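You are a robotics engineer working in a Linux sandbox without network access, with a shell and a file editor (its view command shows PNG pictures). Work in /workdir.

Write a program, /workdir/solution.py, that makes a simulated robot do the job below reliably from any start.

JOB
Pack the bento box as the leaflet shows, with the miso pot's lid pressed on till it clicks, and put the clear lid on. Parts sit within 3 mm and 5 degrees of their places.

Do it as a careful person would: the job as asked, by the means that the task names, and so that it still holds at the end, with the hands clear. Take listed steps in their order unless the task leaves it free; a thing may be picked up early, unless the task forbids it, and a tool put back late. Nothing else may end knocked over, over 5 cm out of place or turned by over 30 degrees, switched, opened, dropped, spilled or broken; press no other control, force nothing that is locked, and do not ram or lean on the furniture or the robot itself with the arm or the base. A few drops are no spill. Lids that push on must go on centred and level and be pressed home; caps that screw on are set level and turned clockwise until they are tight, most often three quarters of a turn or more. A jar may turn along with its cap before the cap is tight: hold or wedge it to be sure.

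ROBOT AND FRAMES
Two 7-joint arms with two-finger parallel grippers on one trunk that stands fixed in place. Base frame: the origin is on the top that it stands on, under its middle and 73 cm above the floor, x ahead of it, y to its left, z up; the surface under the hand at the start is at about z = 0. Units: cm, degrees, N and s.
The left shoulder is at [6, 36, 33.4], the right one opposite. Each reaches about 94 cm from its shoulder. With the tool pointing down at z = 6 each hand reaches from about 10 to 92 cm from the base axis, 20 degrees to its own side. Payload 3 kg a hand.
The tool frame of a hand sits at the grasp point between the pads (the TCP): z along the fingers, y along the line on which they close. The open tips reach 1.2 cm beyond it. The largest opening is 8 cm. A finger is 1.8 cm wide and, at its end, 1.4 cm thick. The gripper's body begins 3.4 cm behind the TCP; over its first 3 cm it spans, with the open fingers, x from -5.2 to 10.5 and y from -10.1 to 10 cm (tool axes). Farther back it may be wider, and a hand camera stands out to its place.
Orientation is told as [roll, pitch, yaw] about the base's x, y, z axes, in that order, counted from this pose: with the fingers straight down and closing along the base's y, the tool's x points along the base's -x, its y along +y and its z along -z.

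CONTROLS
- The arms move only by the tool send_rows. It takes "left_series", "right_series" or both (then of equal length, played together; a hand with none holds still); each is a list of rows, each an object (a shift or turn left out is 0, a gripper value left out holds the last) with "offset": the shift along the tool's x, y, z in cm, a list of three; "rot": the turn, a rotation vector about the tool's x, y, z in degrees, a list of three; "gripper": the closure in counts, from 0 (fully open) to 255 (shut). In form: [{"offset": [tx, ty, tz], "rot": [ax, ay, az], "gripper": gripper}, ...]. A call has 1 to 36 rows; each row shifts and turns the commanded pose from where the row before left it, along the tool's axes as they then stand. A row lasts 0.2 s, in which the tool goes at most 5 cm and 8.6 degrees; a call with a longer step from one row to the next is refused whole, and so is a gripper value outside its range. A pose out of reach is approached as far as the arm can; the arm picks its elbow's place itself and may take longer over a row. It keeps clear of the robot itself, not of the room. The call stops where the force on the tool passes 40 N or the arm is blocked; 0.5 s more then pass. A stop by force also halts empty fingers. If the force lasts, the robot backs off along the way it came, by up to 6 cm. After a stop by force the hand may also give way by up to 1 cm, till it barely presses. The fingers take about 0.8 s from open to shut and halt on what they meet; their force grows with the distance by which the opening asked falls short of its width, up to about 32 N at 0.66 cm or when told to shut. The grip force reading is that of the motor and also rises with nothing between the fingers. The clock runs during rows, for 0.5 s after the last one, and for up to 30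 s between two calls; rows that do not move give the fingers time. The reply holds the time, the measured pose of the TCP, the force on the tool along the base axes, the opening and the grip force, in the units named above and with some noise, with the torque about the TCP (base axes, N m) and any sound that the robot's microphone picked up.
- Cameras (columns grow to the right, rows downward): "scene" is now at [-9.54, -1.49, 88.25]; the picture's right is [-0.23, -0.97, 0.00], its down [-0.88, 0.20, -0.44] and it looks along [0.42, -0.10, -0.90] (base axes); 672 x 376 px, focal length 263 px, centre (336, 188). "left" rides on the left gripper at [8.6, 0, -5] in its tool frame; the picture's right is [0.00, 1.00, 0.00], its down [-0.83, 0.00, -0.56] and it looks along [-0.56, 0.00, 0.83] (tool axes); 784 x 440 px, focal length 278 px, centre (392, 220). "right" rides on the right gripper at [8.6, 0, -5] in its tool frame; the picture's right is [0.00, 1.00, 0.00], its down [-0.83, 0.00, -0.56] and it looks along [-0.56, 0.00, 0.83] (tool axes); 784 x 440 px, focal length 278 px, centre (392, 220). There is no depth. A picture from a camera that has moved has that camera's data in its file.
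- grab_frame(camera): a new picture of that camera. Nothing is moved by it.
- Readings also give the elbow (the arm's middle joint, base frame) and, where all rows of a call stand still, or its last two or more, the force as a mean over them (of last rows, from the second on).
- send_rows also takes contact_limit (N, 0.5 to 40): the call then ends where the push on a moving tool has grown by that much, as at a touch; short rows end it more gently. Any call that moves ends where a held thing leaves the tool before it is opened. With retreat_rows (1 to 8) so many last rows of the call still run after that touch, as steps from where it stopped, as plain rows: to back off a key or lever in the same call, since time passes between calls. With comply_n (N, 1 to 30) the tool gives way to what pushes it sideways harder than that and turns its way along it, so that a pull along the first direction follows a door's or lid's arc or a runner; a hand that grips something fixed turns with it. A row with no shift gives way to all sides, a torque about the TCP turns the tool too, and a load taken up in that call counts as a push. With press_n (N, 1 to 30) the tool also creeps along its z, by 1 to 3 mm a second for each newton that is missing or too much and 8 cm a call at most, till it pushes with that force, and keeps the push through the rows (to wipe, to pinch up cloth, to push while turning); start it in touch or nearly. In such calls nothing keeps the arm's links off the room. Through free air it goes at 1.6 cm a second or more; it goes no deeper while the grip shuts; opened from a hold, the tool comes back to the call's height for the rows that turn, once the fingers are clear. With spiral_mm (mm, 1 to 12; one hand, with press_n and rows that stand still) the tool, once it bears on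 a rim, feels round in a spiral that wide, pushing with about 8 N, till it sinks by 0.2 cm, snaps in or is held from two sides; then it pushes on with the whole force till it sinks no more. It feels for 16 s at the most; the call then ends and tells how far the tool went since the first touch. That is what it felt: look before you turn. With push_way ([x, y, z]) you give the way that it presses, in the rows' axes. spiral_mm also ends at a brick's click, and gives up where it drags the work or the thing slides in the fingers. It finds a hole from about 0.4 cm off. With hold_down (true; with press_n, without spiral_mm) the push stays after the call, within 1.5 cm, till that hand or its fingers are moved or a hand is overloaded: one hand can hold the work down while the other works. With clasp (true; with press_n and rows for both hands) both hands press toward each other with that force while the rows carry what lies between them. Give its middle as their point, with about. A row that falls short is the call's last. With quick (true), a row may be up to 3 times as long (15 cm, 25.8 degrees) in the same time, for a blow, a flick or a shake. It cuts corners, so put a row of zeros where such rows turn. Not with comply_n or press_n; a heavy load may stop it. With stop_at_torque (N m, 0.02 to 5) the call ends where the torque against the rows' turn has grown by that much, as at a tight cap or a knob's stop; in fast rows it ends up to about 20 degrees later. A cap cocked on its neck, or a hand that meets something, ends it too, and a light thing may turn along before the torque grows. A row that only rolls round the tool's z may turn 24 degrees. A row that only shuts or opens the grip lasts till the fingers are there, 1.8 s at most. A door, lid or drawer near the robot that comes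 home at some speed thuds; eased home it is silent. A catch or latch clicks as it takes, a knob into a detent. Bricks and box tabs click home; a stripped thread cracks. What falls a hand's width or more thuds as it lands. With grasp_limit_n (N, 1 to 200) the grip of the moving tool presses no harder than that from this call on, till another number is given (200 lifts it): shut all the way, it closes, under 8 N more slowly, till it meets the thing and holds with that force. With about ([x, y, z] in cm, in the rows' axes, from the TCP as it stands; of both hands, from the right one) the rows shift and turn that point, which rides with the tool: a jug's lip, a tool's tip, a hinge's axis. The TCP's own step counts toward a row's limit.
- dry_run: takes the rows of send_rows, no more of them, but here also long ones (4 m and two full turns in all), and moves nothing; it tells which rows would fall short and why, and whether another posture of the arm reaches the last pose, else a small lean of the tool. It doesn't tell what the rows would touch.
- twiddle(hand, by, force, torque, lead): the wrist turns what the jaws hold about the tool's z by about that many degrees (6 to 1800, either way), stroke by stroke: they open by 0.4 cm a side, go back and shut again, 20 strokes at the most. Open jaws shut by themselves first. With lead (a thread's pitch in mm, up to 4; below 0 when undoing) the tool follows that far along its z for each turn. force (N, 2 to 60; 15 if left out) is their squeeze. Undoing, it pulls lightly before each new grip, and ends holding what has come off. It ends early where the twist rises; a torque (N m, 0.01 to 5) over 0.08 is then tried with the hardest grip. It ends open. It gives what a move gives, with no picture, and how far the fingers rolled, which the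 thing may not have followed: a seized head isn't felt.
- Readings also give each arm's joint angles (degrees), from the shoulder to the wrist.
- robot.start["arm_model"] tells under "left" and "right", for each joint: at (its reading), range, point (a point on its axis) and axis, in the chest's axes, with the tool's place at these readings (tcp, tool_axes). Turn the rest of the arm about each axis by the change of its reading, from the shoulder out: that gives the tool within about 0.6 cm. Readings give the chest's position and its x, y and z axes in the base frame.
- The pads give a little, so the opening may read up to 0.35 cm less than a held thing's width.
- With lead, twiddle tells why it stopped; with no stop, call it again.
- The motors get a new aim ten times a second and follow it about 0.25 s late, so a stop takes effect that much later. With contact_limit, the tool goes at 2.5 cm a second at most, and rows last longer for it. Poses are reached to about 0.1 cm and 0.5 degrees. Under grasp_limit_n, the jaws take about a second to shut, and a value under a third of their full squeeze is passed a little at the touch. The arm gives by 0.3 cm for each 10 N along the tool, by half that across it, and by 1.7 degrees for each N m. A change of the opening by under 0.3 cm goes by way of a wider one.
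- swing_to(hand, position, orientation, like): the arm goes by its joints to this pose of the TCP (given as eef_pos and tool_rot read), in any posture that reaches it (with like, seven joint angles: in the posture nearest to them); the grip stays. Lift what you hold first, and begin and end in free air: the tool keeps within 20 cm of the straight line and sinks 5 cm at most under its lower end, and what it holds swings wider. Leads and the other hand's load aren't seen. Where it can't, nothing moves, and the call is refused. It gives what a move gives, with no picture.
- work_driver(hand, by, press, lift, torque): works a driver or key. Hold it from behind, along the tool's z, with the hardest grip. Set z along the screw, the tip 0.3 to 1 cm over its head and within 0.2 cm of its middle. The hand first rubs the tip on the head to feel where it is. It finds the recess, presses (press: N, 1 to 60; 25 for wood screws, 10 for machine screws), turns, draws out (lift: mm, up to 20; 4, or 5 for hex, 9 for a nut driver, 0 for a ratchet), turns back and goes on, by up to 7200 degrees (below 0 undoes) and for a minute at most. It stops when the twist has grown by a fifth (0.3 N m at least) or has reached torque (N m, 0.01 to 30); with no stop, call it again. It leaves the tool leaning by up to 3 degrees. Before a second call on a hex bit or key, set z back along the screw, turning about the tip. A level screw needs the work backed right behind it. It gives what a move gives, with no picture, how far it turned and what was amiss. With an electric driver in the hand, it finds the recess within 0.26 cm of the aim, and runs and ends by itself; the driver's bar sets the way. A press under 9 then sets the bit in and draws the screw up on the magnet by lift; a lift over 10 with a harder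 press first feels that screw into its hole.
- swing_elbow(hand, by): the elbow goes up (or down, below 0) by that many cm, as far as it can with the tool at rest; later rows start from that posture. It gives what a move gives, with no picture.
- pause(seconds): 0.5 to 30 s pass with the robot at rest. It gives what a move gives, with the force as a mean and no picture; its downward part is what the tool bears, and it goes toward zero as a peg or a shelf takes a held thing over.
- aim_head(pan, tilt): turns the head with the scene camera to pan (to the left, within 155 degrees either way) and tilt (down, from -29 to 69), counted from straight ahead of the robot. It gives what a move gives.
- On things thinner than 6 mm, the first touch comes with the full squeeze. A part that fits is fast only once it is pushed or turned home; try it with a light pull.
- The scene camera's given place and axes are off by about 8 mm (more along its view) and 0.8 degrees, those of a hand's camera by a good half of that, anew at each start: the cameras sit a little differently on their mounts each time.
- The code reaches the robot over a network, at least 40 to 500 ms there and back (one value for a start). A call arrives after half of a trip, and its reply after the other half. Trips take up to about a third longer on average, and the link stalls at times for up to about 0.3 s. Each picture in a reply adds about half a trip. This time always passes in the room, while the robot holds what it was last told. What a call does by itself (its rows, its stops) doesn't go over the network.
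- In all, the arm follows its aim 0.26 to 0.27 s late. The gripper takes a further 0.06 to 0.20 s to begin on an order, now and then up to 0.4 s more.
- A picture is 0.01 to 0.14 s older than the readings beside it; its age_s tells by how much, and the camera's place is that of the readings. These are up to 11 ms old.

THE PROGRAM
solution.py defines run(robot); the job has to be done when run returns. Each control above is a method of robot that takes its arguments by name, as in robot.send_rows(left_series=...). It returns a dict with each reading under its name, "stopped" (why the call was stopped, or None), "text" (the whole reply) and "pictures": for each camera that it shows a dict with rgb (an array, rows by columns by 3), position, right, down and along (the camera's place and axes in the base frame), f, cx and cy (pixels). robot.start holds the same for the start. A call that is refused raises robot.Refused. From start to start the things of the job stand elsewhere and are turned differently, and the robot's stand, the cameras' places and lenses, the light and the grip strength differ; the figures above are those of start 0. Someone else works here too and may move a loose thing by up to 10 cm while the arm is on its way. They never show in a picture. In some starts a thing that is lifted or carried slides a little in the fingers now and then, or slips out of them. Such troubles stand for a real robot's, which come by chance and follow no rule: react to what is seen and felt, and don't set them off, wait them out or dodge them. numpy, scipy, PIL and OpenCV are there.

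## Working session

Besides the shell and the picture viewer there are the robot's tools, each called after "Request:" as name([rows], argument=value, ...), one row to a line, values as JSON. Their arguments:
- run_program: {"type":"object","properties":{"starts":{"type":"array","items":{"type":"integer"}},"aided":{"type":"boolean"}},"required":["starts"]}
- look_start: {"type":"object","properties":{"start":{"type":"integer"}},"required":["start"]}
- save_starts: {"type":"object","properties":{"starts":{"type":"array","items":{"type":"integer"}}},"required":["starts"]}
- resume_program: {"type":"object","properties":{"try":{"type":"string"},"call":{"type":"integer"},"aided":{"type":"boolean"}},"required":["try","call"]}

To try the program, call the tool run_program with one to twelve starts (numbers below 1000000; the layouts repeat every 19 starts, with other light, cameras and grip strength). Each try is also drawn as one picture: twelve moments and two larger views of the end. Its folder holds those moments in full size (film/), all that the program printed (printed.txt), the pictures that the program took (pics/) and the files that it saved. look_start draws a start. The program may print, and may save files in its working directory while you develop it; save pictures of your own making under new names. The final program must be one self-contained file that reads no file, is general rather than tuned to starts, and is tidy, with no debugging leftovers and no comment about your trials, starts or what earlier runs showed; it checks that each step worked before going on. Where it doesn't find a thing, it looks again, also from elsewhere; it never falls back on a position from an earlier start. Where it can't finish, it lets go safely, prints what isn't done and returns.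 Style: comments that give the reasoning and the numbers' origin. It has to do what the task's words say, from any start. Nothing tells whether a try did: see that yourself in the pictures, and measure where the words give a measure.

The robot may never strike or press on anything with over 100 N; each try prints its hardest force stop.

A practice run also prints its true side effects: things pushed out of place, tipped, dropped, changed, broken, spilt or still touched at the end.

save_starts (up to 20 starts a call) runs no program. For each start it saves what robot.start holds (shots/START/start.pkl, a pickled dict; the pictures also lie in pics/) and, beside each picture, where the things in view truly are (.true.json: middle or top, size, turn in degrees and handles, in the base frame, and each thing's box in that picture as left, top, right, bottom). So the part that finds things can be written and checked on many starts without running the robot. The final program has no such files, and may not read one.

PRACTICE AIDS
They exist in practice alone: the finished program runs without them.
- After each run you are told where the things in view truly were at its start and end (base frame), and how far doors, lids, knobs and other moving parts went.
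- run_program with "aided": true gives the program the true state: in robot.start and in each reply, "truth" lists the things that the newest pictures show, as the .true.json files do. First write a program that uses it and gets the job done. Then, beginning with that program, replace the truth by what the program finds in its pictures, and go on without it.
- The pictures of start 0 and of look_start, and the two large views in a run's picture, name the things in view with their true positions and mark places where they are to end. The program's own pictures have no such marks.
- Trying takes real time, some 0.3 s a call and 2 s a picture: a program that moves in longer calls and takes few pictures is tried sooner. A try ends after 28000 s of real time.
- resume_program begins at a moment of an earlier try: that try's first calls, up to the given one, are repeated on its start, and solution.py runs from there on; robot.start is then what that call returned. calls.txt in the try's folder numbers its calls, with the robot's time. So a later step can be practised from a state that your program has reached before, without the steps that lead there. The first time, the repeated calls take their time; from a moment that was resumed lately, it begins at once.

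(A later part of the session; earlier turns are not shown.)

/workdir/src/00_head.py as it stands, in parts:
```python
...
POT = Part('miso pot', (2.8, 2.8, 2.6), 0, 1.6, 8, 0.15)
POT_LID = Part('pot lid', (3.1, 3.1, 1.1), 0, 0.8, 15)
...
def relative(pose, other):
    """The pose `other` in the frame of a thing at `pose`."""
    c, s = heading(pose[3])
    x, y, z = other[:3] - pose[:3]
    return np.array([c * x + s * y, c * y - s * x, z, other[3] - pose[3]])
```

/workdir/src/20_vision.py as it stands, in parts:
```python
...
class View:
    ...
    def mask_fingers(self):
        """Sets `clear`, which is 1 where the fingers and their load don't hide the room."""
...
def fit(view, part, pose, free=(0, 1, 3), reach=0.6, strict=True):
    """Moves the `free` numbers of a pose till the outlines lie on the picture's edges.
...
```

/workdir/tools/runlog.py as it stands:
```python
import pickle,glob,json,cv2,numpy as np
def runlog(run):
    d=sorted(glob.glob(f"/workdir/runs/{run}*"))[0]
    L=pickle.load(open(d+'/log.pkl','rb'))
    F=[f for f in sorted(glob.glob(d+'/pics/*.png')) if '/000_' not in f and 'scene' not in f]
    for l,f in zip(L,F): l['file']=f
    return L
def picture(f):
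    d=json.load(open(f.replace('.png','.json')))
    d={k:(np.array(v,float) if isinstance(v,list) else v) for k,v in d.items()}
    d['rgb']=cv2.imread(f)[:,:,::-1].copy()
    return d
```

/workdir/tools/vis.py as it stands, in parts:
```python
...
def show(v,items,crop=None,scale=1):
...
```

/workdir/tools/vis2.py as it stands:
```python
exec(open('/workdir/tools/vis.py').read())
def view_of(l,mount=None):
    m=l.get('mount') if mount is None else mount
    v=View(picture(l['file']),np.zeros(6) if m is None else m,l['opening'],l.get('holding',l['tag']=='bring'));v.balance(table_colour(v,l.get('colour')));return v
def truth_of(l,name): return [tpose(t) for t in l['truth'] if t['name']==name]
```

```bash
cd /workdir; cat src/20_vision.py
```

```text
# ------------------------------------------------------------------ seeing

# Pictures are balanced so that the lit table has this colour, which makes rice white.
TABLE_COLOUR = np.array([0.89, 1.0, 0.95], np.float32)

# Colours as soft ranges (from none, to full, to full, to none) of hue, saturation, value.
ANY = (-999, -998, 998, 999)
PAINTS = {
    'dark': (ANY, ANY, (-2, -1, 0.32, 0.50)),
    'pitch': (ANY, ANY, (-2, -1, 0.13, 0.22)),
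    'nori': (ANY, (-2, -1, 0.22, 0.31), (-2, -1, 0.38, 0.55)),
    'grey': (ANY, (-2, -1, 0.045, 0.08), (0.36, 0.52, 9, 10)),
    'blush': ((-55, -35, 45, 70), (-2, -1, 0.14, 0.22), (0.36, 0.52, 9, 10)),
    'red': ((-28, -14, 9, 16), (0.26, 0.42, 2, 3), (0.06, 0.14, 9, 10)),
    'sheen': ((-40, -25, 8, 16), (0.06, 0.12, 2, 3), (0.85, 1.05, 9, 10)),
    'scarlet': ((0, 4, 14, 20), (0.45, 0.60, 2, 3), (0.10, 0.22, 9, 10)),
    'brown': ((4, 11, 27, 33), (0.16, 0.28, 0.68, 0.80), (0.04, 0.10, 0.80, 1.0)),
    'meat': ((4, 11, 27, 33), (0.16, 0.28, 0.68, 0.80), (0.04, 0.10, 0.50, 0.66)),
    'orange': ((15, 21, 33, 38), (0.42, 0.62, 2, 3), (0.10, 0.22, 9, 10)),
    'yellow': ((30, 36, 52, 62), (0.26, 0.40, 2, 3), (0.15, 0.30, 9, 10)),
    'green': ((60, 78, 125, 140), (0.20, 0.34, 2, 3), (0.05, 0.12, 9, 10)),
    'blue': ((200, 208, 232, 245), (0.46, 0.58, 2, 3), (0.10, 0.20, 9, 10)),
    'board': ((192, 200, 214, 222), (0.22, 0.30, 0.44, 0.52), (0.20, 0.32, 9, 10)),
    'table': ((70, 95, 165, 185), (0.04, 0.07, 0.16, 0.22), (0.35, 0.48, 9, 10)),
}
# White things turn pinkish in the light that the box's red floor throws back.
MIXTURES = {'white': ('grey', 'blush'), 'black': ('nori', 'pitch'), 'rice': ('white', 'black'),
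            'lacquer': ('red', 'sheen')}


class View:
    """A hand camera's picture with its place in the room."""

    def __init__(self, picture, mount, opening, holding=False):
        self.raw = cv2.GaussianBlur(picture['rgb'].astype(np.float32), (0, 0), 0.7) + 1
        self.focal = picture['f']
        self.middle = np.array([picture['cx'], picture['cy']]) - 0.5   # as pixel indices
        self.given = (np.array(picture['position'], float),
                      np.array([picture[k] for k in ('right', 'down', 'along')], float))
        self.opening, self.holding = opening, holding
        self.rgb, self.hsv, self.paints = None, None, {}
        self.remount(mount)
        self.mask_fingers()

    def remount(self, mount):
        """`mount`: the camera's shift and turn from where it is said to be, in its own axes."""
        position, axes = self.given
        self.position = position + mount[:3] @ axes
        self.axes = Rotation.from_rotvec(mount[3:], degrees=True).as_matrix().T @ axes

    def balance(self, table):
        self.rgb = self.raw * (TABLE_COLOUR / np.float32(table))
        self.hsv = cv2.cvtColor(self.rgb, cv2.COLOR_RGB2HSV)
        self.hsv[..., 0] = (self.hsv[..., 0] + 60) % 360 - 60

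    def project(self, points):
        seen = (points - self.position) @ self.axes.T
        pixels = self.middle + self.focal * seen[..., :2] / np.maximum(seen[..., 2:], 0.5)
        return np.clip(pixels, -9000, 9000)

    def mask_fingers(self):
        """Sets `clear`, which is 1 where the fingers and their load don't hide the room."""
        lean = np.radians(CAMERA_DOWN)
        in_tool = np.array([[0, 1, 0], [-np.cos(lean), 0, -np.sin(lean)],
                            [-np.sin(lean), 0, np.cos(lean)]])
        tool = self.given[1].T @ in_tool
        tcp = self.given[0] - tool @ CAMERA_MOUNT
        clear = np.ones(self.raw.shape[:2], np.float32)
        # Each finger as two convex pieces, given by their sections (inner y, outer y, z).
        pieces = [[[x, side * (self.opening / 2 + y), z] for *ys, z in piece for y in ys for x in (-1, 1)]
                  for piece in (((0, 1.4, TIP), (0, 1.4, -0.6)), ((0, 1.4, -0.6), (1.5, 4.0, -4.5)))
                  for side in (-1, 1)]
        if self.holding:
            pieces.append(list(product((-1.7, 1.7), (-self.opening / 2, self.opening / 2), (-0.5, 3.3))))
        for corners in pieces:
            hull = cv2.convexHull(self.project(np.array(corners) @ tool.T + tcp).astype(np.int32))
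            cv2.fillConvexPoly(clear, hull, 0)
        self.clear = cv2.erode(clear, np.ones((7, 7)), borderValue=0)

    def paint(self, name):
        """How much each pixel is of this colour, from 0 to 1."""
        if name not in self.paints:
            if name in ('light', 'shade'):
                # These have no bounds: any step of a fifth in brightness makes an edge.
                share = np.log(self.hsv[..., 2]) * (1.5 if name == 'light' else -1.5)
            elif name in MIXTURES:
                share = np.minimum(sum(self.paint(part) for part in MIXTURES[name]), 1)
            else:
                share = 1
                for k, (a, b, c, d) in enumerate(PAINTS[name]):
                    value = self.hsv[..., k]
                    share = share * np.clip(np.minimum((value - a) / (b - a), (d - value) / (d - c)), 0, 1)
            self.paints[name] = share
        return self.paints[name]

    @staticmethod
    def sample(image, pixels):
        pixels = pixels.astype(np.float32)
        return cv2.remap(image, pixels[..., 0], pixels[..., 1], cv2.INTER_LINEAR)

    def from_above(self, image, xs, ys, z):
        """The picture as a map of the level z; rows follow x and columns y."""
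        grid = np.stack(np.meshgrid(xs, ys, [z], indexing='ij'), -1)[:, :, 0]
        return self.sample(image, self.project(grid))


def ring(a, b, z, corner=None):
    """Points round a rectangle with rounded corners (a circle if none is given), at height z."""
    corner = a / 2 if corner is None else corner
    directions = heading(np.arange(3.75, 360, 7.5)).T
    points = np.sign(directions) * [a / 2 - corner, b / 2 - corner] + corner * directions
    if a > 10:
        # A long side may pass behind the camera; it needs points on its visible part.
        points = np.vstack(np.linspace(points, np.roll(points, 1, 0), 10, endpoint=False))
    return np.c_[points, np.full(len(points), z)]


def turned(*profile):
    """Points on a round body, from (diameter, height) pairs."""
    return np.vstack([ring(width, width, z) for width, z in profile])


def ball(width, height):
    angles = np.radians(np.arange(-84, 90, 12))
    return turned(*zip(width * np.cos(angles), height / 2 * (1 + np.sin(angles))))


def slab(a, b, corner, low, high):
    return np.vstack([ring(a, b, low, corner), ring(a, b, high, corner)])


def loaf(*profile):
    """Points on a rice roll, from the (width, y) of its rounded square sections."""
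    sections = [ring(width, width, y, 0.75) for width, y in profile]
    return np.vstack(sections)[:, [0, 2, 1]] + [0, 0, 1.5]


def rounded(a, b, corner, low, high):
    """The band from `low` to `high` outside (below 0: inside) a rounded rectangle's edge."""
    def inside(x, y):
        dx, dy = np.abs(x) - a / 2 + corner, np.abs(y) - b / 2 + corner
        beyond = np.hypot(np.maximum(dx, 0), np.maximum(dy, 0)) + np.minimum(np.maximum(dx, dy), 0) - corner
        return (beyond >= low) & (beyond <= high)
    return inside


def disc(low, high):
    return rounded(0, 0, 0, low, high)


def blob(paint, z, a, b=None, corner=None):
    """The patches of a thing of one colour that stands free."""
    shape = (a, b or a, corner or a / 2)
    return [(paint, 1, z, rounded(*shape, -9, -0.15)), (paint, -0.8, z, rounded(*shape, 0.5, 1.1))]


def cup_look(paint):
    """Its floor may be filled, or mirror the lamp, so it is known by its wall alone."""
    return Look([(paint, 1, 1.8, disc(1.7, 2.15)), (paint, -0.8, 1.5, disc(2.75, 3.35))],
                [(paint, turned((3.9, 0), (4.7, 2.0)))], lumps=0.08)


def divider_look(length):
    """Its sides mirror the table, so it is known by its top edge alone."""
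    return Look([('lacquer', 1, 3.8, rounded(length, 0.36, 0, -9, 0)),
                 ('lacquer', -0.5, 3.8, lambda x, y: (abs(abs(x) - length / 2 - 1.5) < 1) & (abs(y) < 0.4)),
                 ('lacquer', -0.5, 3.4, lambda x, y: (abs(x) < length / 2) & (abs(abs(y) - 1.8) < 0.3))],
                [('lacquer', ring(length, 0.4, 3.8, 0.01))])


# How each thing looks, as measured in close pictures. `patches` (colour, weight, height,
# region seen from above) find it roughly; `bodies` (colour, points of a convex body)
# give the outlines that are then fitted to the picture's edges. `plain` is the share of
# these outlines that shows, where bodies hide each other or the ground is of the same
# colour, and `lumps` is how far the real outline strays from them.
Look = namedtuple('Look', 'patches bodies plain lumps', defaults=[1.0, 0.0])
LOOKS = {
    BOX: Look([('dark', 0.8, 4.8, rounded(24.4, 18.4, 0.8, -0.7, -0.1)),
               ('dark', -0.7, 4.0, rounded(24.4, 18.4, 0.8, 0.8, 1.6)),
               ('red', 0.4, 0.5, rounded(24.4, 18.4, 0.8, -9, -2))],
              [('dark', np.vstack([ring(23.8, 17.8, 0, 0.8), ring(24.42, 18.42, 4.55, 0.8),
                                   ring(24.3, 18.3, 4.68, 0.8)]))]),
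    CLEAR_LID: Look([('dark', 0.7, 1.0, rounded(25.4, 19.4, 0, -0.45, 0)),
                     ('dark', 0.4, 3.0, rounded(6, 1.2, 0, -9, -0.1)),
                     ('dark', -0.7, 1.0, rounded(25.4, 19.4, 0, -2.4, -1.4)),
                     ('dark', -0.4, 1.0, rounded(25.4, 19.4, 0, 0.8, 1.4))],
                    [('dark', slab(25.35, 19.33, 0.01, 0, 1.27))]),
    LONG_DIVIDER: divider_look(23.4),
    SHORT_DIVIDER: divider_look(17.4),
    RICE: Look([('black', 0.5, 2.4, rounded(2.4, 1.7, 0, -9, 0)),
                ('white', 0.5, 2.4, lambda x, y: (abs(x) < 1.1) & (abs(y - 1.7) < 0.5)),
                ('white', 0.5, 2.4, lambda x, y: (abs(x) < 1.1) & (abs(y + 1.7) < 0.5)),
                ('white', -0.5, 2.4, rounded(2.4, 1.7, 0, -9, 0)),
                ('rice', -0.4, 1.8, lambda x, y: (abs(x) < 1.5) & (abs(abs(y) - 3.3) < 0.4))],
               [('white', loaf((2.1, -2.36), (2.82, -2.06), (2.82, -1.0))),
                ('white', loaf((2.1, 2.36), (2.82, 2.06), (2.82, 1.0))),
                ('black', loaf((2.88, -0.98), (2.88, 0.98)))], 0.7, 0.08),
    OMELETTE: Look(blob('yellow', 1.5, 3.2, 4.8, 1.2),
                   [('yellow', slab(3.11, 4.7, 1.17, 0.04, 2.32))], lumps=0.13),
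    SUSHI: Look([('white', 1.1, 2.6, disc(0.7, 1.3)), ('white', -0.9, 2.6, disc(1.7, 2.1)),
                 ('white', -0.2, 2.6, disc(0, 0.4)), ('brown', -0.6, 2.6, disc(0.6, 1.0))],
                [('light', turned((2.92, 2.55)))]),
    POT: Look([('brown', 0.6, 2.6, disc(0, 0.9)), ('white', 0.5, 2.6, disc(1.1, 1.4)),
               ('brown', -0.8, 2.6, disc(1.3, 1.8))],
              [('brown', turned((2.0, 2.58)))]),
    POT_LID: Look(blob('blue', 0.7, 3.1), [('blue', turned((3.06, 0), (3.06, 1.0)))]),
    GREEN_CUP: cup_look('green'),
    ORANGE_CUP: cup_look('orange'),
    TOMATO: Look(blob('scarlet', 1.3, 2.9), [('scarlet', ball(2.82, 2.55))]),
    MEATBALL: Look([('meat', 1.15, 1.4, disc(0, 1.3)), ('meat', -0.4, 1.4, disc(1.95, 2.55))],
                   [('shade', ball(3.0, 2.75))], 0.85, 0.13),
}


def likeness(view, part, pose):
    """How well the colours at a pose agree with the part's patches: about 1 at best."""
    reach = max(part.size[:2]) / 2 + 2.6
    x, y = np.mgrid[-reach:reach:0.17, -reach:reach:0.17]
    score = 0.0
    for paint, weight, z, inside in LOOKS[part].patches:
        within = inside(x, y)
        pixels = view.project(placed(pose, np.c_[x[within], y[within], np.full(within.sum(), z)]))
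        seen = view.sample(view.clear, pixels[None])
        score += weight * (view.sample(view.paint(paint), pixels[None]) * seen).sum() / max(seen.sum(), 0.3 * seen.size)
    return score


def matches(view, part, middle, radius, foot):
    """Rough poses of `part` within `radius` of a place, the likeliest first."""
    large = part.size[0] > 10
    cell = 0.3 if large else 0.2
    half = int((np.hypot(*part.size[:2]) / 2 + 2.2) / cell)
    steps = np.arange(-int(radius / cell) - half, int(radius / cell) + half + 1) * cell
    dx, dy = np.mgrid[-half:half + 1, -half:half + 1] * cell
    patches = LOOKS[part].patches
    maps = [view.from_above(view.paint(paint) * view.clear, middle[0] + steps, middle[1] + steps, foot + z)
            for paint, _, z, _ in patches]
    best = np.full((len(steps), len(steps)), -9.0, np.float32)
    best_yaw = np.zeros_like(best)
    for yaw in np.arange(-180, 0, 3 if large else 10) if part.period == 180 else [-90]:
        c, s = heading(yaw)
        score = 0
        for image, (_, weight, _, inside) in zip(maps, patches):
            kernel = inside(c * dx + s * dy, c * dy - s * dx).astype(np.float32)
            score = score + cv2.filter2D(image, -1, kernel * (weight / max(kernel.sum(), 1)))
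        best_yaw[score > best] = yaw
        best = np.maximum(best, score)
    best[np.hypot(*np.meshgrid(steps, steps)) > radius] = -9
    found = []
    while len(found) < 8 and best.max() > 0.3:
        i, j = np.unravel_index(best.argmax(), best.shape)
        found.append(np.array([middle[0] + steps[i], middle[1] + steps[j], foot, best_yaw[i, j]]))
        cv2.circle(best, (int(j), int(i)), int(2.2 / cell), -9, -1)
    return found


def outline(view, pose, body):
    """Points of a convex body along its outline, 3 pixels apart, with outward normals."""
    body = body[(placed(pose, body) - view.position) @ view.axes[2] > 2]
    if len(body) < 3:
        return np.zeros((0, 3)), np.zeros((0, 2))
    pixels = view.project(placed(pose, body))
    order = cv2.convexHull(pixels.astype(np.float32), returnPoints=False)[:, 0]
    order = np.append(order, order[0])
    sides = np.diff(pixels[order], axis=0)
    lengths = np.hypot(*sides.T) + 1e-9
    run = np.append(0, np.cumsum(lengths))
    stops = np.linspace(0, run[-1], int(max(run[-1] / 3, 24)), endpoint=False)
    k = np.searchsorted(run, stops, side='right') - 1
    share = ((stops - run[k]) / lengths[k])[:, None]
    points = body[order[k]] * (1 - share) + body[order[k + 1]] * share
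    within = (np.abs(view.project(placed(pose, points)) - view.middle) < view.middle).all(1)
    return points[within], (sides[k] / lengths[k, None])[within, ::-1] * [1, -1]


# For each visible point of an outline: the point, the outline's normal and the picture's
# edge that was found along it. `visible` also lists the points that found none.
Edges = namedtuple('Edges', 'view points normals pixels visible')


def find_edges(view, pose, bodies, reach):
    """Looks up to `reach` cm to both sides of the outlines for where their colour ends."""
    parts = [[np.zeros((0, n)) for n in (3, 2, 2, 3)]]
    for paint, body in bodies:
        points, normals = outline(view, pose, body)
        if not len(points):
            continue
        pixels = view.project(placed(pose, points))
        span = np.clip(reach * pixels_per_cm(view, pose), 2.5, 30)
        offsets = np.arange(-np.ceil(span) - 2.5, np.ceil(span) + 2.6, 0.5)
        lines = pixels[:, None] + normals[:, None] * offsets[:, None]
        colours, share = view.sample(view.rgb, lines), view.sample(view.paint(paint), lines)
        visible = view.sample(view.clear, lines[:, len(offsets) // 2 - 4:][:, :9]).min(1) > 0.5
        if paint == 'dark':
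            # Black lacquer has dashes of light along its edges, and its walls mirror the
            # table: take the darkest of neighbouring lines, and the upper edges alone.
            colours = minimum_filter1d(colours, 7, axis=0, mode='wrap')
            share = -minimum_filter1d(-share, 7, axis=0, mode='wrap')
            visible &= points[:, 2] > 0.9 * body[:, 2].max()
        step = np.linalg.norm(colours[:, 2:] - colours[:, :-2], axis=2)[:, 3:-3]
        strength = step * np.clip(share[:, :-8] - share[:, 8:], 0, 1)
        offsets = offsets[4:-4]
        k = (strength * np.exp(-0.5 * (offsets / span) ** 2))[:, 1:-1].argmax(1) + 1
        rows = np.arange(len(k))
        good = (strength[rows, k] > 0.012) & (share[rows, k] - share[rows, k + 8] > 0.3)
        # The edge is the middle of the steepest stretch next to that place.
        near = np.abs(np.arange(len(offsets)) - k[:, None]) <= 3
        weights = np.maximum(step * near - 0.6 * (step * near).max(1, keepdims=True), 0) + 1e-12
        shift = weights @ offsets / weights.sum(1)
        keep = good & visible
        parts.append((points[keep], normals[keep], (pixels + normals * shift[:, None])[keep], points[visible]))
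    return Edges(view, *map(np.vstack, zip(*parts)))


def misfit(edges, pose):
    """Pixels by which the outline at this pose misses each edge."""
    return ((edges.view.project(placed(pose, edges.points)) - edges.pixels) * edges.normals).sum(1)


def pixels_per_cm(view, pose):
    return view.focal / np.linalg.norm(view.position - pose[:3])


def support(edges, pose, part, strict=True):
    """The share of the visible outline that lies on an edge of the picture.

    A frame's long sides still fit when it has slid along them, so strictly
    its sides and its ends are counted apart, and the worse of them tells.
    """
    slack = max(1.5, 1.5 * LOOKS[part].lumps * pixels_per_cm(edges.view, pose))
    close = edges.points[np.abs(misfit(edges, pose)) < slack]
    if not (strict and part in (BOX, CLEAR_LID)):
        return min(len(close) / max(len(edges.visible), 1) / LOOKS[part].plain, 1)
    ends = [np.abs(points[:, 0]) - np.abs(points[:, 1]) > 3 for points in (close, edges.visible)]
    return min((ends[0] == end).sum() / max((ends[1] == end).sum(), 20) for end in (True, False))


def fit(view, part, pose, free=(0, 1, 3), reach=0.6, strict=True):
    """Moves the `free` numbers of a pose till the outlines lie on the picture's edges.

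    Gives the pose and its support.
    """
    pose, free, look = np.array(pose, float), list(free), LOOKS[part]
    for reach in (reach, reach * 0.6, min(reach * 0.35, 0.2), 0.15):
        edges = find_edges(view, pose, look.bodies, max(reach, 2 * look.lumps))
        if len(edges.points) < 10:
            return pose, 0.0

        def residuals(change):
            moved = pose.copy()
            moved[free] += change
            # The small pull keeps in place what the visible edges leave open.
            return np.append(misfit(edges, moved), 0.2 * change)
        scale = max(0.5 + 3 * (reach - 0.15), look.lumps * pixels_per_cm(view, pose))
        pose[free] += least_squares(residuals, np.zeros(len(free)), loss='cauchy',
                                    f_scale=scale, max_nfev=12).x
    return pose, support(edges, pose, part, strict)


def filling_turn(view, pose):
    """A sushi roll's yaw: the way from its green filling to its orange one. None if unseen."""
    steps = np.arange(-0.9, 0.91, 0.05)
    offsets = np.stack(np.meshgrid(steps, steps, indexing='ij'), -1)
    colour = view.from_above(view.rgb, pose[0] + steps, pose[1] + steps, pose[2] + 2.57)
    warmth = (colour[..., 0] - colour[..., 1]) / (colour.max() + 1e-6)
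    middles = []
    for side in (-warmth, warmth):
        weight = np.maximum(side - side.max() / 2, 0)
        if not side.max() > 0.06:
            return None
        middles.append(np.tensordot(weight, offsets) / weight.sum())
    return bearing(middles[1] - middles[0])


def between_ends(view, part, pose):
    """A divider's pose slid to midway between its ends. None unless both are seen.

    Glare can pale an end too much for `fit`, but it stays redder than the table.
    """
    shifts, falls = np.arange(-3, 3.01, 0.02), []
    for end in (-1, 1):
        line = np.c_[end * part.size[0] / 2 + shifts, 0 * shifts, 0 * shifts + part.size[2]]
        pixels = view.project(placed(pose, line))[None]
        red, green, _ = view.sample(view.rgb, pixels)[0].T + 1e-3
        fall = -end * gaussian_filter1d((red - green) / (red + green), 5, order=1)
        falls.append(np.maximum(fall, 0) * view.sample(view.clear, pixels)[0])
    both = np.sqrt(falls[0] * falls[1])
    return compose(pose, np.array([shifts[both.argmax()], 0, 0, 0])) if both.max() > 0.004 else None


def table_colour(view, known=None):
    """The lit table's colour in this picture: the commonest tint on the work area.

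    Once a camera's tint is known, only the brightness is measured again.
    """
    colours = view.from_above(view.raw * view.clear[..., None],
                              np.arange(8, 56, 0.5), np.arange(-48, 48, 0.5), 0).reshape(-1, 3)
    colours = colours[colours.min(1) > 25]
    tints = np.log(colours[:, [0, 2]] / colours[:, [1]])
    if known is None:
        counts, reds, blues = np.histogram2d(*tints.T, bins=60, range=[[-0.6, 0.6]] * 2)
        i, j = np.unravel_index(cv2.GaussianBlur(counts, (0, 0), 1).argmax(), counts.shape)
        tint = np.array([reds[i], blues[j]]) + 0.01
    else:
        tint = np.log(known[[0, 2]] / known[1])
    table = colours[np.hypot(*(tints - tint).T) < 0.04]
    if len(table) < 100:
        return known
    lit = np.median(table[table[:, 1] >= np.median(table[:, 1])], axis=0)
    return lit if known is None else known * lit[1] / known[1]


def calibrate(views, box):
    """The camera's true mount, from pictures of the box taken with the hand turned.

    Gives the mount, the box's pose and how well the worst picture agrees with both.
    """
    mount = np.zeros(6)
    poses = [fit(view, BOX, box, free=(0, 1, 2, 3), reach=1.5)[0] for view in views]
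    for reach in (0.2, 0.2, 0.15):
        found = [find_edges(view, pose, LOOKS[BOX].bodies, reach) for view, pose in zip(views, poses)]

        def residuals(x):
            for view in views:
                view.remount(x[:6])
            return np.concatenate([misfit(edges, np.array([x[6], x[7], 0, x[8]])) for edges in found]
                                  + [0.5 * x[:6]])
        x = np.r_[mount, box[[0, 1, 3]]]
        for scale in (4, 0.5):
            x = least_squares(residuals, x, loss='cauchy', f_scale=scale, max_nfev=25).x
        residuals(x)
        mount, box = x[:6], np.array([x[6], x[7], 0, x[8]])
        poses = [box] * len(views)
    for view in views:
        view.mask_fingers()
    return mount, box, min(support(edges, box, BOX, strict=False) for edges in found)
```

```bash
cd /workdir; cat tools/vis.py | head -60; python3 - <<'E'
exec(open('/workdir/tools/vis2.py').read())
L=runlog('runs/022_start6')
for k in (64,65,66,67,68,70): print(k,L[k]['file'],L[k]['tag'],L[k]['at'],[t['name'] for t in L[k]['truth']])
from PIL import Image
ims=[Image.open(L[k]['file']).convert('RGB') for k in (65,66,68,70)]
W=Image.new('RGB',(784*2,440*2))
for i,im in enumerate(ims): W.paste(im,((i%2)*784,(i//2)*440))
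W.save('/tmp/a.png')
E
```

```text
import sys,time;sys.path.insert(0,'/workdir/tools')
for f in ('00_head','10_arm','20_vision'): exec(open(f'/workdir/src/{f}.py').read())
from runlog import *;from mont import mont
np.set_printoptions(suppress=True,precision=2,linewidth=200)
PARTS={p.name:p for p in LOOKS}
def tpose(t):
    p=PARTS[t['name']];y=t['yaw']
    if p.period==180: y=-90+wrap(y+90,180)
    return np.array([*t['centre'][:2],t['foot_top_z'][0],y],float)
def load(run,verbose=False):
    L=runlog(run);tab={};M={}
    for l in L:
        v=View(picture(l['file']),np.zeros(6),l['opening']);tab[l['side']]=table_colour(v,tab.get(l['side']));v.balance(tab[l['side']]);l['view']=v
    for side in tab:
        C=[l for l in L if l['side']==side and l['tag']=='calib'][:5]
        box=[tpose(t) for t in C[0]['truth'] if t['name']=='bento box'][0]
        t0=time.time();m,b,q=calibrate([l['view'] for l in C],box)
        if verbose: print(run,side,'mount',m,'box err',b-box,'q %.2f'%q,'t %.1f'%(time.time()-t0),tab[side])
        for l in L:
            if l['side']==side: l['view'].remount(m);l['box']=b
    return L
def show(v,items,crop=None,scale=1):
    im=np.clip(v.rgb*200*(0.6+0.4*v.clear[...,None]),0,255).astype(np.uint8)[:,:,::-1]
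    im=cv2.resize(im,None,fx=scale,fy=scale,interpolation=cv2.INTER_CUBIC)
    for part,pose in items:
        for paint,body in LOOKS[part].bodies:
            P,_=outline(v,pose,body)
            for u in (v.project(placed(pose,P))+.5)*scale-.5: cv2.circle(im,tuple(np.round(u).astype(int)),0,(0,255,255),-1)
        e=find_edges(v,pose,LOOKS[part].bodies,0.15)
        for u in (e.pixels+.5)*scale-.5: cv2.circle(im,tuple(np.round(u).astype(int)),0,(255,0,255),-1)
    if crop is not None:
        u=((v.project(crop[0][:3]+[0,0,1.3])+.5)*scale).astype(int);h=crop[1]
        im=cv2.copyMakeBorder(im,h,h,h,h,0)[u[1]:u[1]+2*h,u[0]:u[0]+2*h]
    return im[::-1,::-1].copy()
RUNS=('012','013_start15','013_start13','013_start17','013_start10')
def joined(first,second):
    A=load(first);B=load(second);out=[]
    for side in ('right',):
        C=[l for l in A if l['side']==side and l['tag']=='calib'];box=[tpose(t) for t in C[0]['truth'] if t['name']=='bento box'][0]
        m,b,q=calibrate([l['view'] for l in C],box)
        for l in A+B:
            if l['side']==side and l['tag']!='early': l['view'].remount(m);l['box']=b;out.append(l)
    return outTraceback (most recent call last):
  File "<stdin>", line 2, in <module>
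  File "/workdir/tools/runlog.py", line 3, in runlog
    d=sorted(glob.glob(f"/workdir/runs/{run}*"))[0]
      ~~~~~~~~~~~~~~~~~~~~~~~~~~~~~~~~~~~~~~~~~~^^^
IndexError: list index out of range
```

View /tmp/a.png

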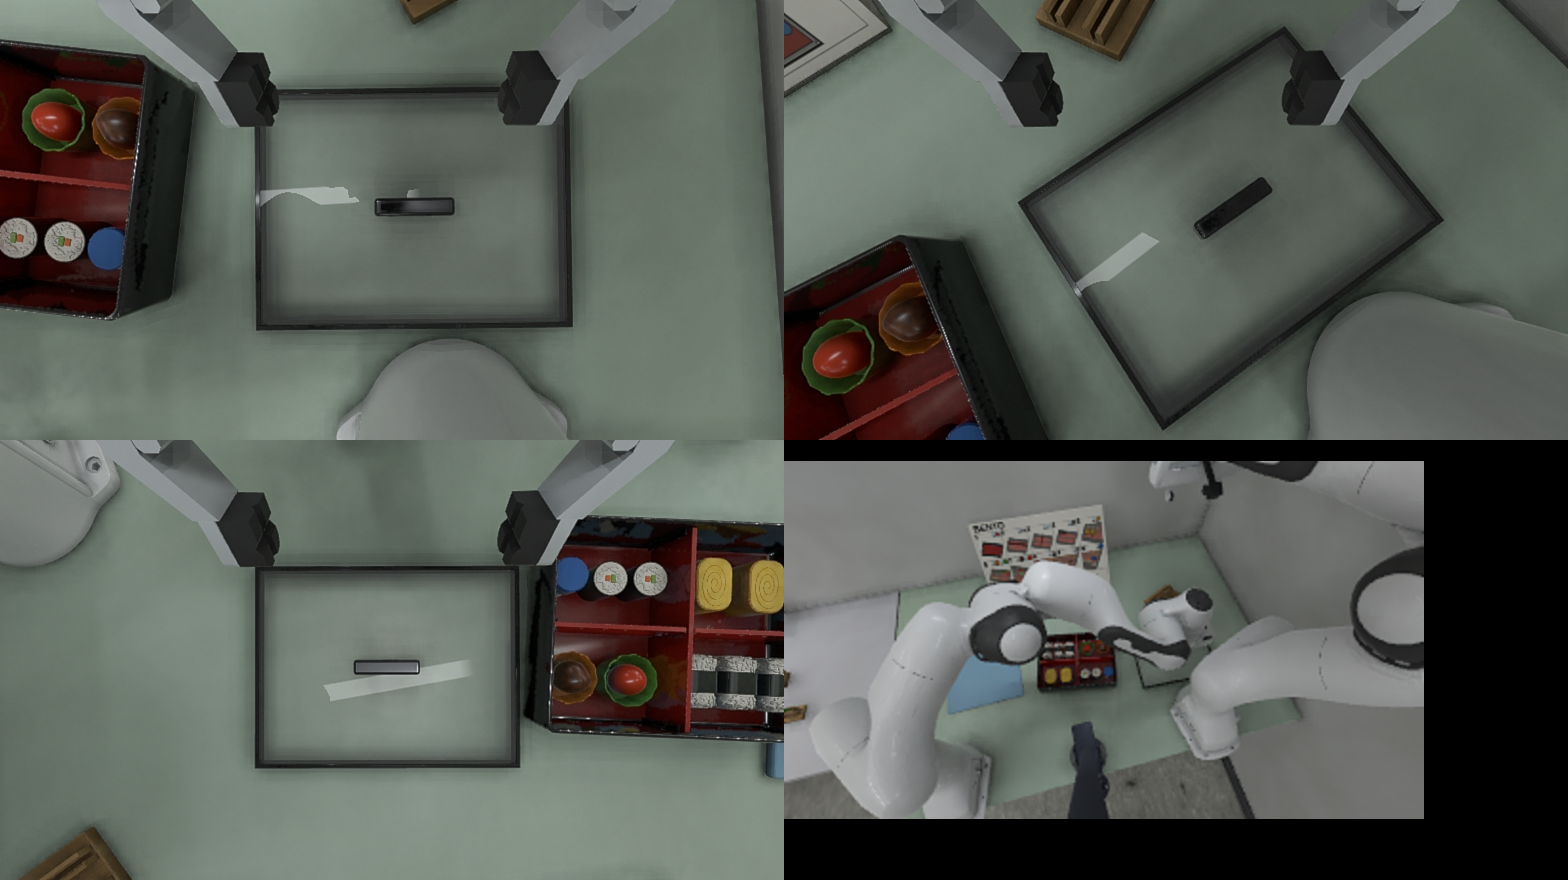

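```bash
cd /workdir; cat tools/runlog.py; python3 - <<'E'
exec(open('/workdir/tools/vis2.py').read())
L=runlog('022_start6')
for k in (64,65,66,67,68,70): print(k,L[k]['file'],L[k]['tag'],L[k]['at'],[t['name'] for t in L[k]['truth']])
from PIL import Image
ims=[Image.open(L[k]['file']).convert('RGB').rotate(180) for k in (64,66,68,70)]
W=Image.new('RGB',(784*2,440*2))
for i,im in enumerate(ims): W.paste(im,((i%2)*784,(i//2)*440))
W.save('/tmp/a.png')
E
```

```text
import pickle,glob,json,cv2,numpy as np
def runlog(run):
    d=sorted(glob.glob(f"/workdir/runs/{run}*"))[0]
    L=pickle.load(open(d+'/log.pkl','rb'))
    F=[f for f in sorted(glob.glob(d+'/pics/*.png')) if '/000_' not in f and 'scene' not in f]
    for l,f in zip(L,F): l['file']=f
    return L
def picture(f):
    d=json.load(open(f.replace('.png','.json')))
    d={k:(np.array(v,float) if isinstance(v,list) else v) for k,v in d.items()}
    d['rgb']=cv2.imread(f)[:,:,::-1].copy()
    return d
64 /workdir/runs/022_start6/pics/305_right.png inspect [26.45 -5.75  9.82 90.   24.2  -0.2 ] ['bento box', 'long divider', 'short divider', 'rice roll', 'rice roll', 'rice roll', 'omelette slice', 'omelette slice', 'sushi roll', 'sushi roll', 'cherry tomato', 'meatball', 'green side cup', 'orange side cup', 'miso pot', 'bento lid']
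65 /workdir/runs/022_start6/pics/307_right.png sight [ 41.2  -19.82   7.14 -29.9    0.    -0.2 ] ['bento box', 'long divider', 'short divider', 'rice roll', 'rice roll', 'rice roll', 'omelette slice', 'omelette slice', 'sushi roll', 'sushi roll', 'cherry tomato', 'meatball', 'green side cup', 'orange side cup', 'miso pot', 'bento lid']
66 /workdir/runs/022_start6/pics/320_right.png carry [ 26.4  -11.59   7.64  93.6    0.    -0.1 ] ['bento box', 'long divider', 'short divider', 'rice roll', 'rice roll', 'rice roll', 'omelette slice', 'omelette slice', 'sushi roll', 'sushi roll', 'cherry tomato', 'meatball', 'green side cup', 'orange side cup', 'miso pot', 'bento lid']
67 /workdir/runs/022_start6/pics/322_right.png locate_box [30.49 -5.73 26.26 93.4   0.   -0.1 ] ['bento box', 'long divider', 'short divider', 'rice roll', 'rice roll', 'rice roll', 'omelette slice', 'omelette slice', 'sushi roll', 'sushi roll', 'cherry tomato', 'meatball', 'green side cup', 'orange side cup', 'miso pot', 'bento lid']
68 /workdir/runs/022_start6/pics/339_right.png lost [ 26.78 -11.32   8.43  93.7   -0.2   -0.2 ] ['bento box', 'long divider', 'short divider', 'rice roll', 'rice roll', 'rice roll', 'omelette slice', 'omelette slice', 'sushi roll', 'sushi roll', 'cherry tomato', 'meatball', 'green side cup', 'orange side cup', 'miso pot', 'bento lid']
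70 /workdir/runs/022_start6/pics/347_right.png find [26.25 -5.56 19.1  93.8  24.1  -0.2 ] ['bento box', 'long divider', 'short divider', 'rice roll', 'rice roll', 'rice roll', 'omelette slice', 'omelette slice', 'sushi roll', 'sushi roll', 'cherry tomato', 'meatball', 'green side cup', 'orange side cup', 'miso pot', 'bento lid']
```

View /tmp/a.png

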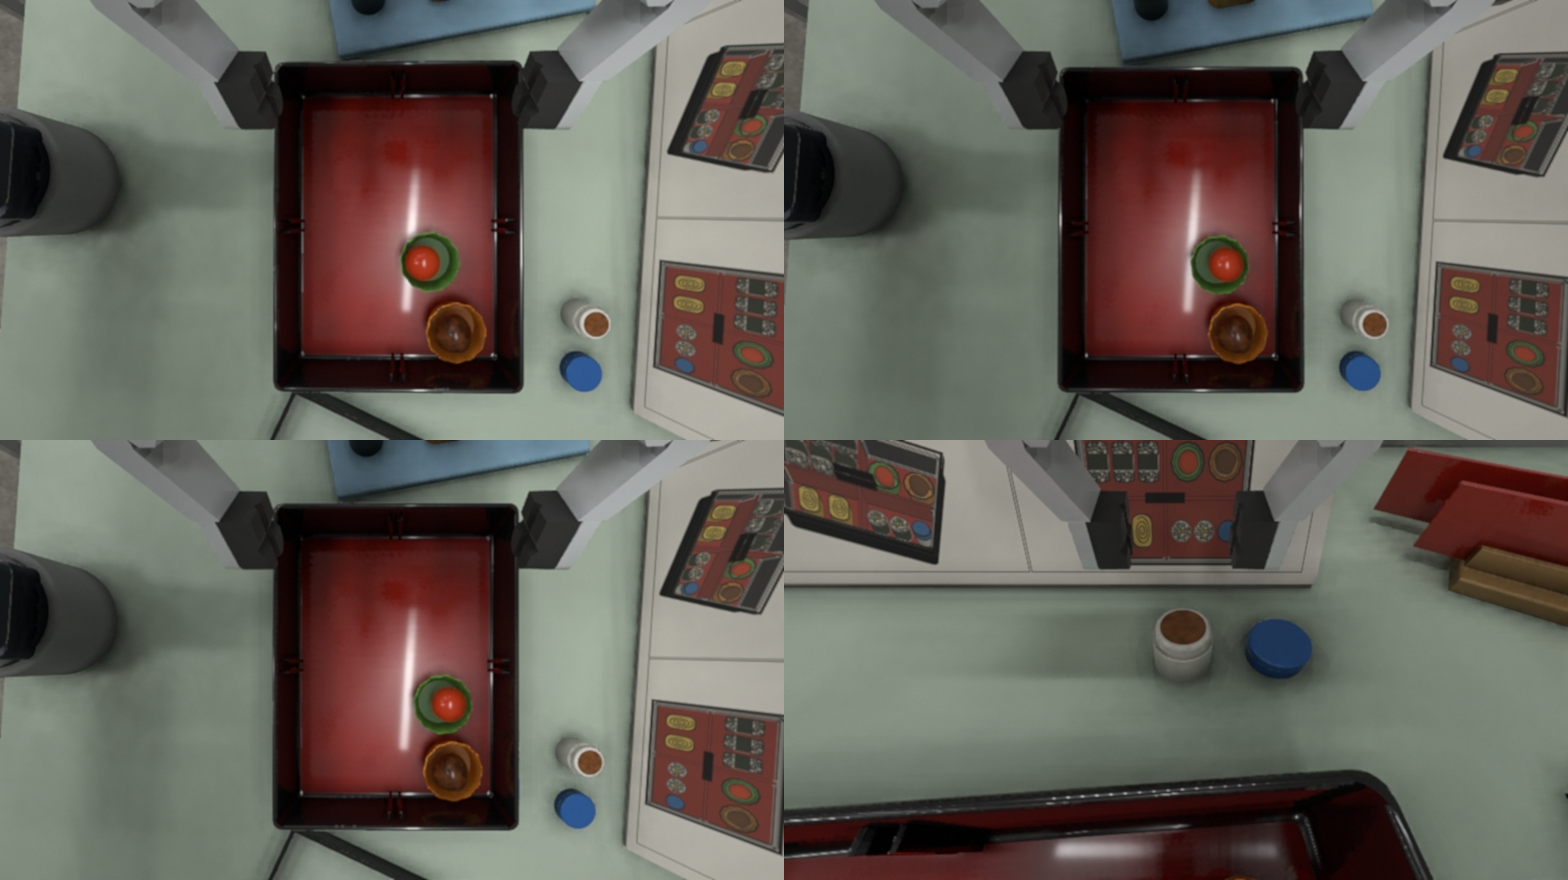

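```bash
cd /workdir; sed -i "s#sorted(glob.glob(d+'/pics/\*.png'))#sorted(glob.glob(d+'/pics/*.png'),key=lambda f:int(f.split('/')[-1].split('_')[0]))#" tools/runlog.py; python3 - <<'E'
exec(open('/workdir/tools/vis2.py').read())
L=runlog('022_start6')
from PIL import Image
ims=[Image.open(L[k]['file']).convert('RGB').rotate(180).crop((242,0,542,300)).resize((600,600),Image.BICUBIC) for k in (64,66,68)]
W=Image.new('RGB',(1800,600))
for i,im in enumerate(ims): W.paste(im,(i*600,0))
W.save('/tmp/a.png')
print([(k,l['tag']) for k,l in enumerate(L) if 60<k<85])
E
```

```text
[(61, 'locate_box'), (62, 'find'), (63, 'locate_box'), (64, 'inspect'), (65, 'sight'), (66, 'carry'), (67, 'locate_box'), (68, 'lost'), (69, 'locate_box'), (70, 'find'), (71, 'survey'), (72, 'survey'), (73, 'survey'), (74, 'locate_box'), (75, 'inspect'), (76, 'sight'), (77, 'carry'), (78, 'locate_box'), (79, 'blocked'), (80, 'locate_box'), (81, 'carry'), (82, 'locate_box'), (83, 'blocked'), (84, 'locate_box')]
```

View /tmp/a.png

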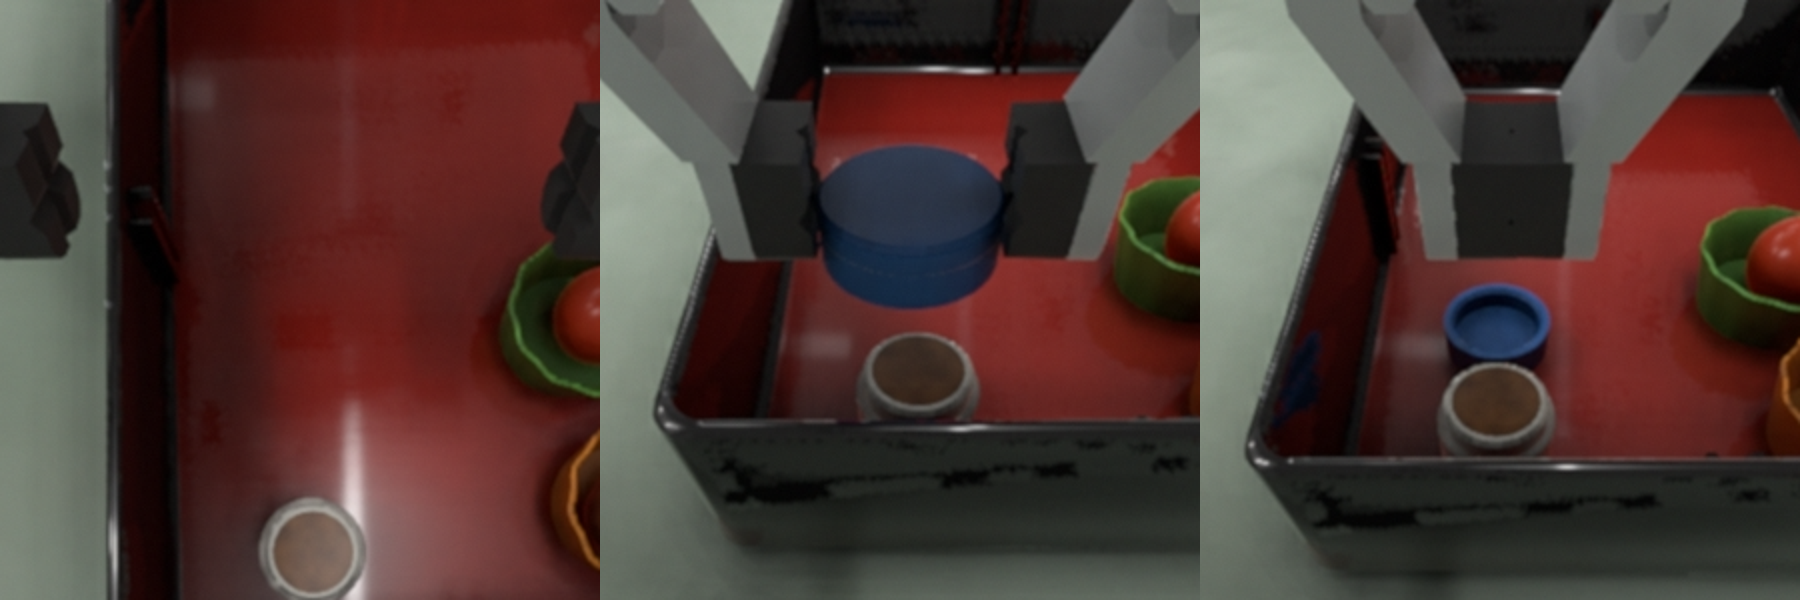

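```bash
cd /workdir; cat > /tmp/lid.py <<'E'
exec(open('/workdir/tools/vis2.py').read())
import re,os
ims=[]
for d in sorted(glob.glob('/workdir/runs/02[0-2]*')):
    if not os.path.exists(d+'/notes.txt'): continue
    N=open(d+'/notes.txt').read().split('\n')
    try: L=runlog(os.path.basename(d))
    except Exception as e: continue
    part=None
    for i,n in enumerate(N):
        if n.startswith('BRING'): part=n
        m=re.match(r'\s+\[pic (\d+) .* carry\]',n)
        if m and 'pot lid' in part:
            l=L[int(m[1])];v=view_of(l);at=l['at']
            v.holding=False;v.mask_fingers()
            pot=[p for nm,p in l['things'] if nm=='miso pot'][0]
            p2,s=fit(v,POT,pot,(0,1))
            lid0=np.r_[at[:2],at[2]-1.5,0]
            l2,s2=fit(v,POT_LID,lid0,(0,1),0.4)
            l3,s3=fit(v,POT_LID,lid0,(0,1,2),0.4)
            tp=truth_of(l,'miso pot')[0];tb=truth_of(l,'bento box')[0]
            nxt=[x.strip() for x in N[i:i+14] if 'touch' in x][:2]
            f=lambda p:relative(at[:4],p)[:2]
            print(os.path.basename(d),m[1],l['side'],'pot seen-believed',f(p2)-f(pot),'%.2f'%s,'believed-true',f(pot)-f(tp),'lid',f(l2),'%.2f'%s2,'lid3',relative(at[:4],l3)[:3],'%.2f'%s3,[x[:60] for x in nxt])
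            if len(ims)<8: ims.append(show(v,[(POT,p2),(POT_LID,l3)],(np.r_[at[:2],at[2]-4,0],200),3))
cv2.imwrite('/tmp/a.png',np.vstack([np.hstack(ims[:4]),np.hstack((ims[4:]+ims)[:4])]))
E
python3 /tmp/lid.py
```

```text
021_start0 111 left pot seen-believed [-0.08 -0.01] 1.00 believed-true [-0.   0.1] lid [-0.1   0.11] 0.65 lid3 [-0.27  0.11 -1.35] 1.00 ['lid touch [-0.01  0.01  0.41 -0.39  0.    0.2 ]', 'touched 3.71 1']
021_start6 90 right pot seen-believed [-0.03  0.05] 1.00 believed-true [0.15 0.06] lid [0.31 0.12] 0.49 lid3 [ 0.23  0.12 -1.43] 0.50 ['lid touch [0.07 0.01 0.53 0.08 0.   0.1 ]', 'lid touch [-0.07 -0.01  0.43 -0.04  0.1   0.  ]']
021_start6 93 right pot seen-believed [-0.2  0.1] 1.00 believed-true [0.31 0.03] lid [0.51 0.06] 0.41 lid3 [-0.96  0.18 -0.24] 0.49 ['lid touch [-0.07 -0.01  0.43 -0.04  0.1   0.  ]', 'touched 4.26 0']
021_start6 104 right pot seen-believed [0.47 0.27] 1.00 believed-true [-0.36 -0.22] lid [-0.01  0.11] 0.54 lid3 [ 0.23  0.11 -1.74] 0.52 ['lid touch [-0.09  0.    0.42 -0.08 -0.2  -0.3 ]', 'touched 3.23 0']
021_start8 85 left pot seen-believed [-0.07 -0.04] 1.00 believed-true [0.12 0.16] lid [-0.03  0.13] 0.68 lid3 [-0.19  0.12 -1.35] 1.00 ['lid touch [-0.05 -0.12  0.37  0.08  0.1  -0.4 ]', 'touched 3.67 1']
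021_start9 83 left pot seen-believed [0.01 0.  ] 1.00 believed-true [ 0.12 -0.06] lid [ 0.29 -0.04] 0.55 lid3 [ 0.07 -0.04 -1.3 ] 1.00 ['lid touch [-0.05  0.06  0.4  -0.22 -0.2  -0.1 ]', 'touched 3.76 0']
022_start6 66 right pot seen-believed [-0.02  0.  ] 1.00 believed-true [0.16 0.03] lid [0.16 0.06] 0.48 lid3 [ 0.39  0.07 -1.72] 0.47 ['lid touch 0 0 [ 0.05 -0.01  0.2   0.08 -0.1   0.2 ] 0 [0.2 0', 'touched 4.33 0']
022_start6 77 right pot seen-believed [0.01 0.24] 1.00 believed-true [ 0.16 -0.19] lid [0.02 0.1 ] 0.70 lid3 [ 0.17  0.09 -1.63] 0.92 ['lid touch 0 0 [ 0.06  0.05  0.54  0.04 -0.1   0.  ] 0 [ 0.3 ', 'lid touch 0.22 0 [ 0.07  0.2   0.54  0.04 -0.1   0.  ] 0 [-0']
022_start6 81 right pot seen-believed [0.09 0.26] 1.00 believed-true [ 0.03 -0.16] lid [0.25 0.06] 0.98 lid3 [ 0.21  0.07 -1.47] 0.98 ['lid touch 0 0 [ 0.05  0.07  0.42 -0.22  0.   -0.2 ] 0 [0.7 0', 'lid touch 0.22 0 [-0.04  0.23  0.39  0.18 -0.2  -0.1 ] 0 [0.']
022_start6 99 right pot seen-believed [0.15 0.4 ] 1.00 believed-true [-0.03 -0.35] lid [0.05 0.07] 0.85 lid3 [ 0.15  0.07 -1.59] 0.97 ['lid touch 0 0 [ 0.09  0.08  0.58 -0.08 -0.1   0.3 ] 0 [0.9 0', 'lid touch 0.22 0 [-0.01  0.29  0.56 -0.08  0.   -0.2 ] 0 [-0']
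022_start6 103 right pot seen-believed [-0.27  0.67] 1.00 believed-true [ 0.4  -0.58] lid [0.1  0.07] 0.95 lid3 [ 0.19  0.07 -1.58] 0.97 ['lid touch 0 0 [0.07 0.09 0.56 0.01 0.   0.  ] 0 [-0.4  0.4  ', 'lid touch 0.22 0 [0.   0.16 0.55 0.01 0.   0.  ] 0 [0.1 0.1 ']
022_start6 121 right pot seen-believed [0. 0.] 0.00 believed-true [ 0.76 -0.91] lid [-0.04  0.1 ] 0.61 lid3 [ 0.14  0.09 -1.67] 0.91 ['lid touch 0 0 [-0.02  0.09  0.58 -0.12  0.1   0.  ] 0 [-0.7 ', 'lid touch 0.22 0 [ 0.02  0.42  0.53 -0.12  0.3   0.3 ] 0 [0.']
022_start6 124 right pot seen-believed [0. 0.] 0.00 believed-true [ 0.94 -1.14] lid [0.09 0.09] 0.57 lid3 [ 0.35  0.07 -1.74] 0.89 ['lid touch 0 0 [-0.02  0.1   0.47 -0.09  0.    0.2 ] 0 [-0.3 ', 'lid touch 0.22 0 [ 0.12  0.27  0.44 -0.09  0.    0.2 ] 0 [ 0']
022_start8 61 left pot seen-believed [-0.05  0.01] 1.00 believed-true [0.07 0.07] lid [0.12 0.08] 0.54 lid3 [-0.13  0.06 -1.26] 1.00 ['lid touch 0 0 [ 0.06 -0.01  0.11 -0.07  0.   -0.1 ] 0 [-0.9 ', 'touched 3.72 1']
```

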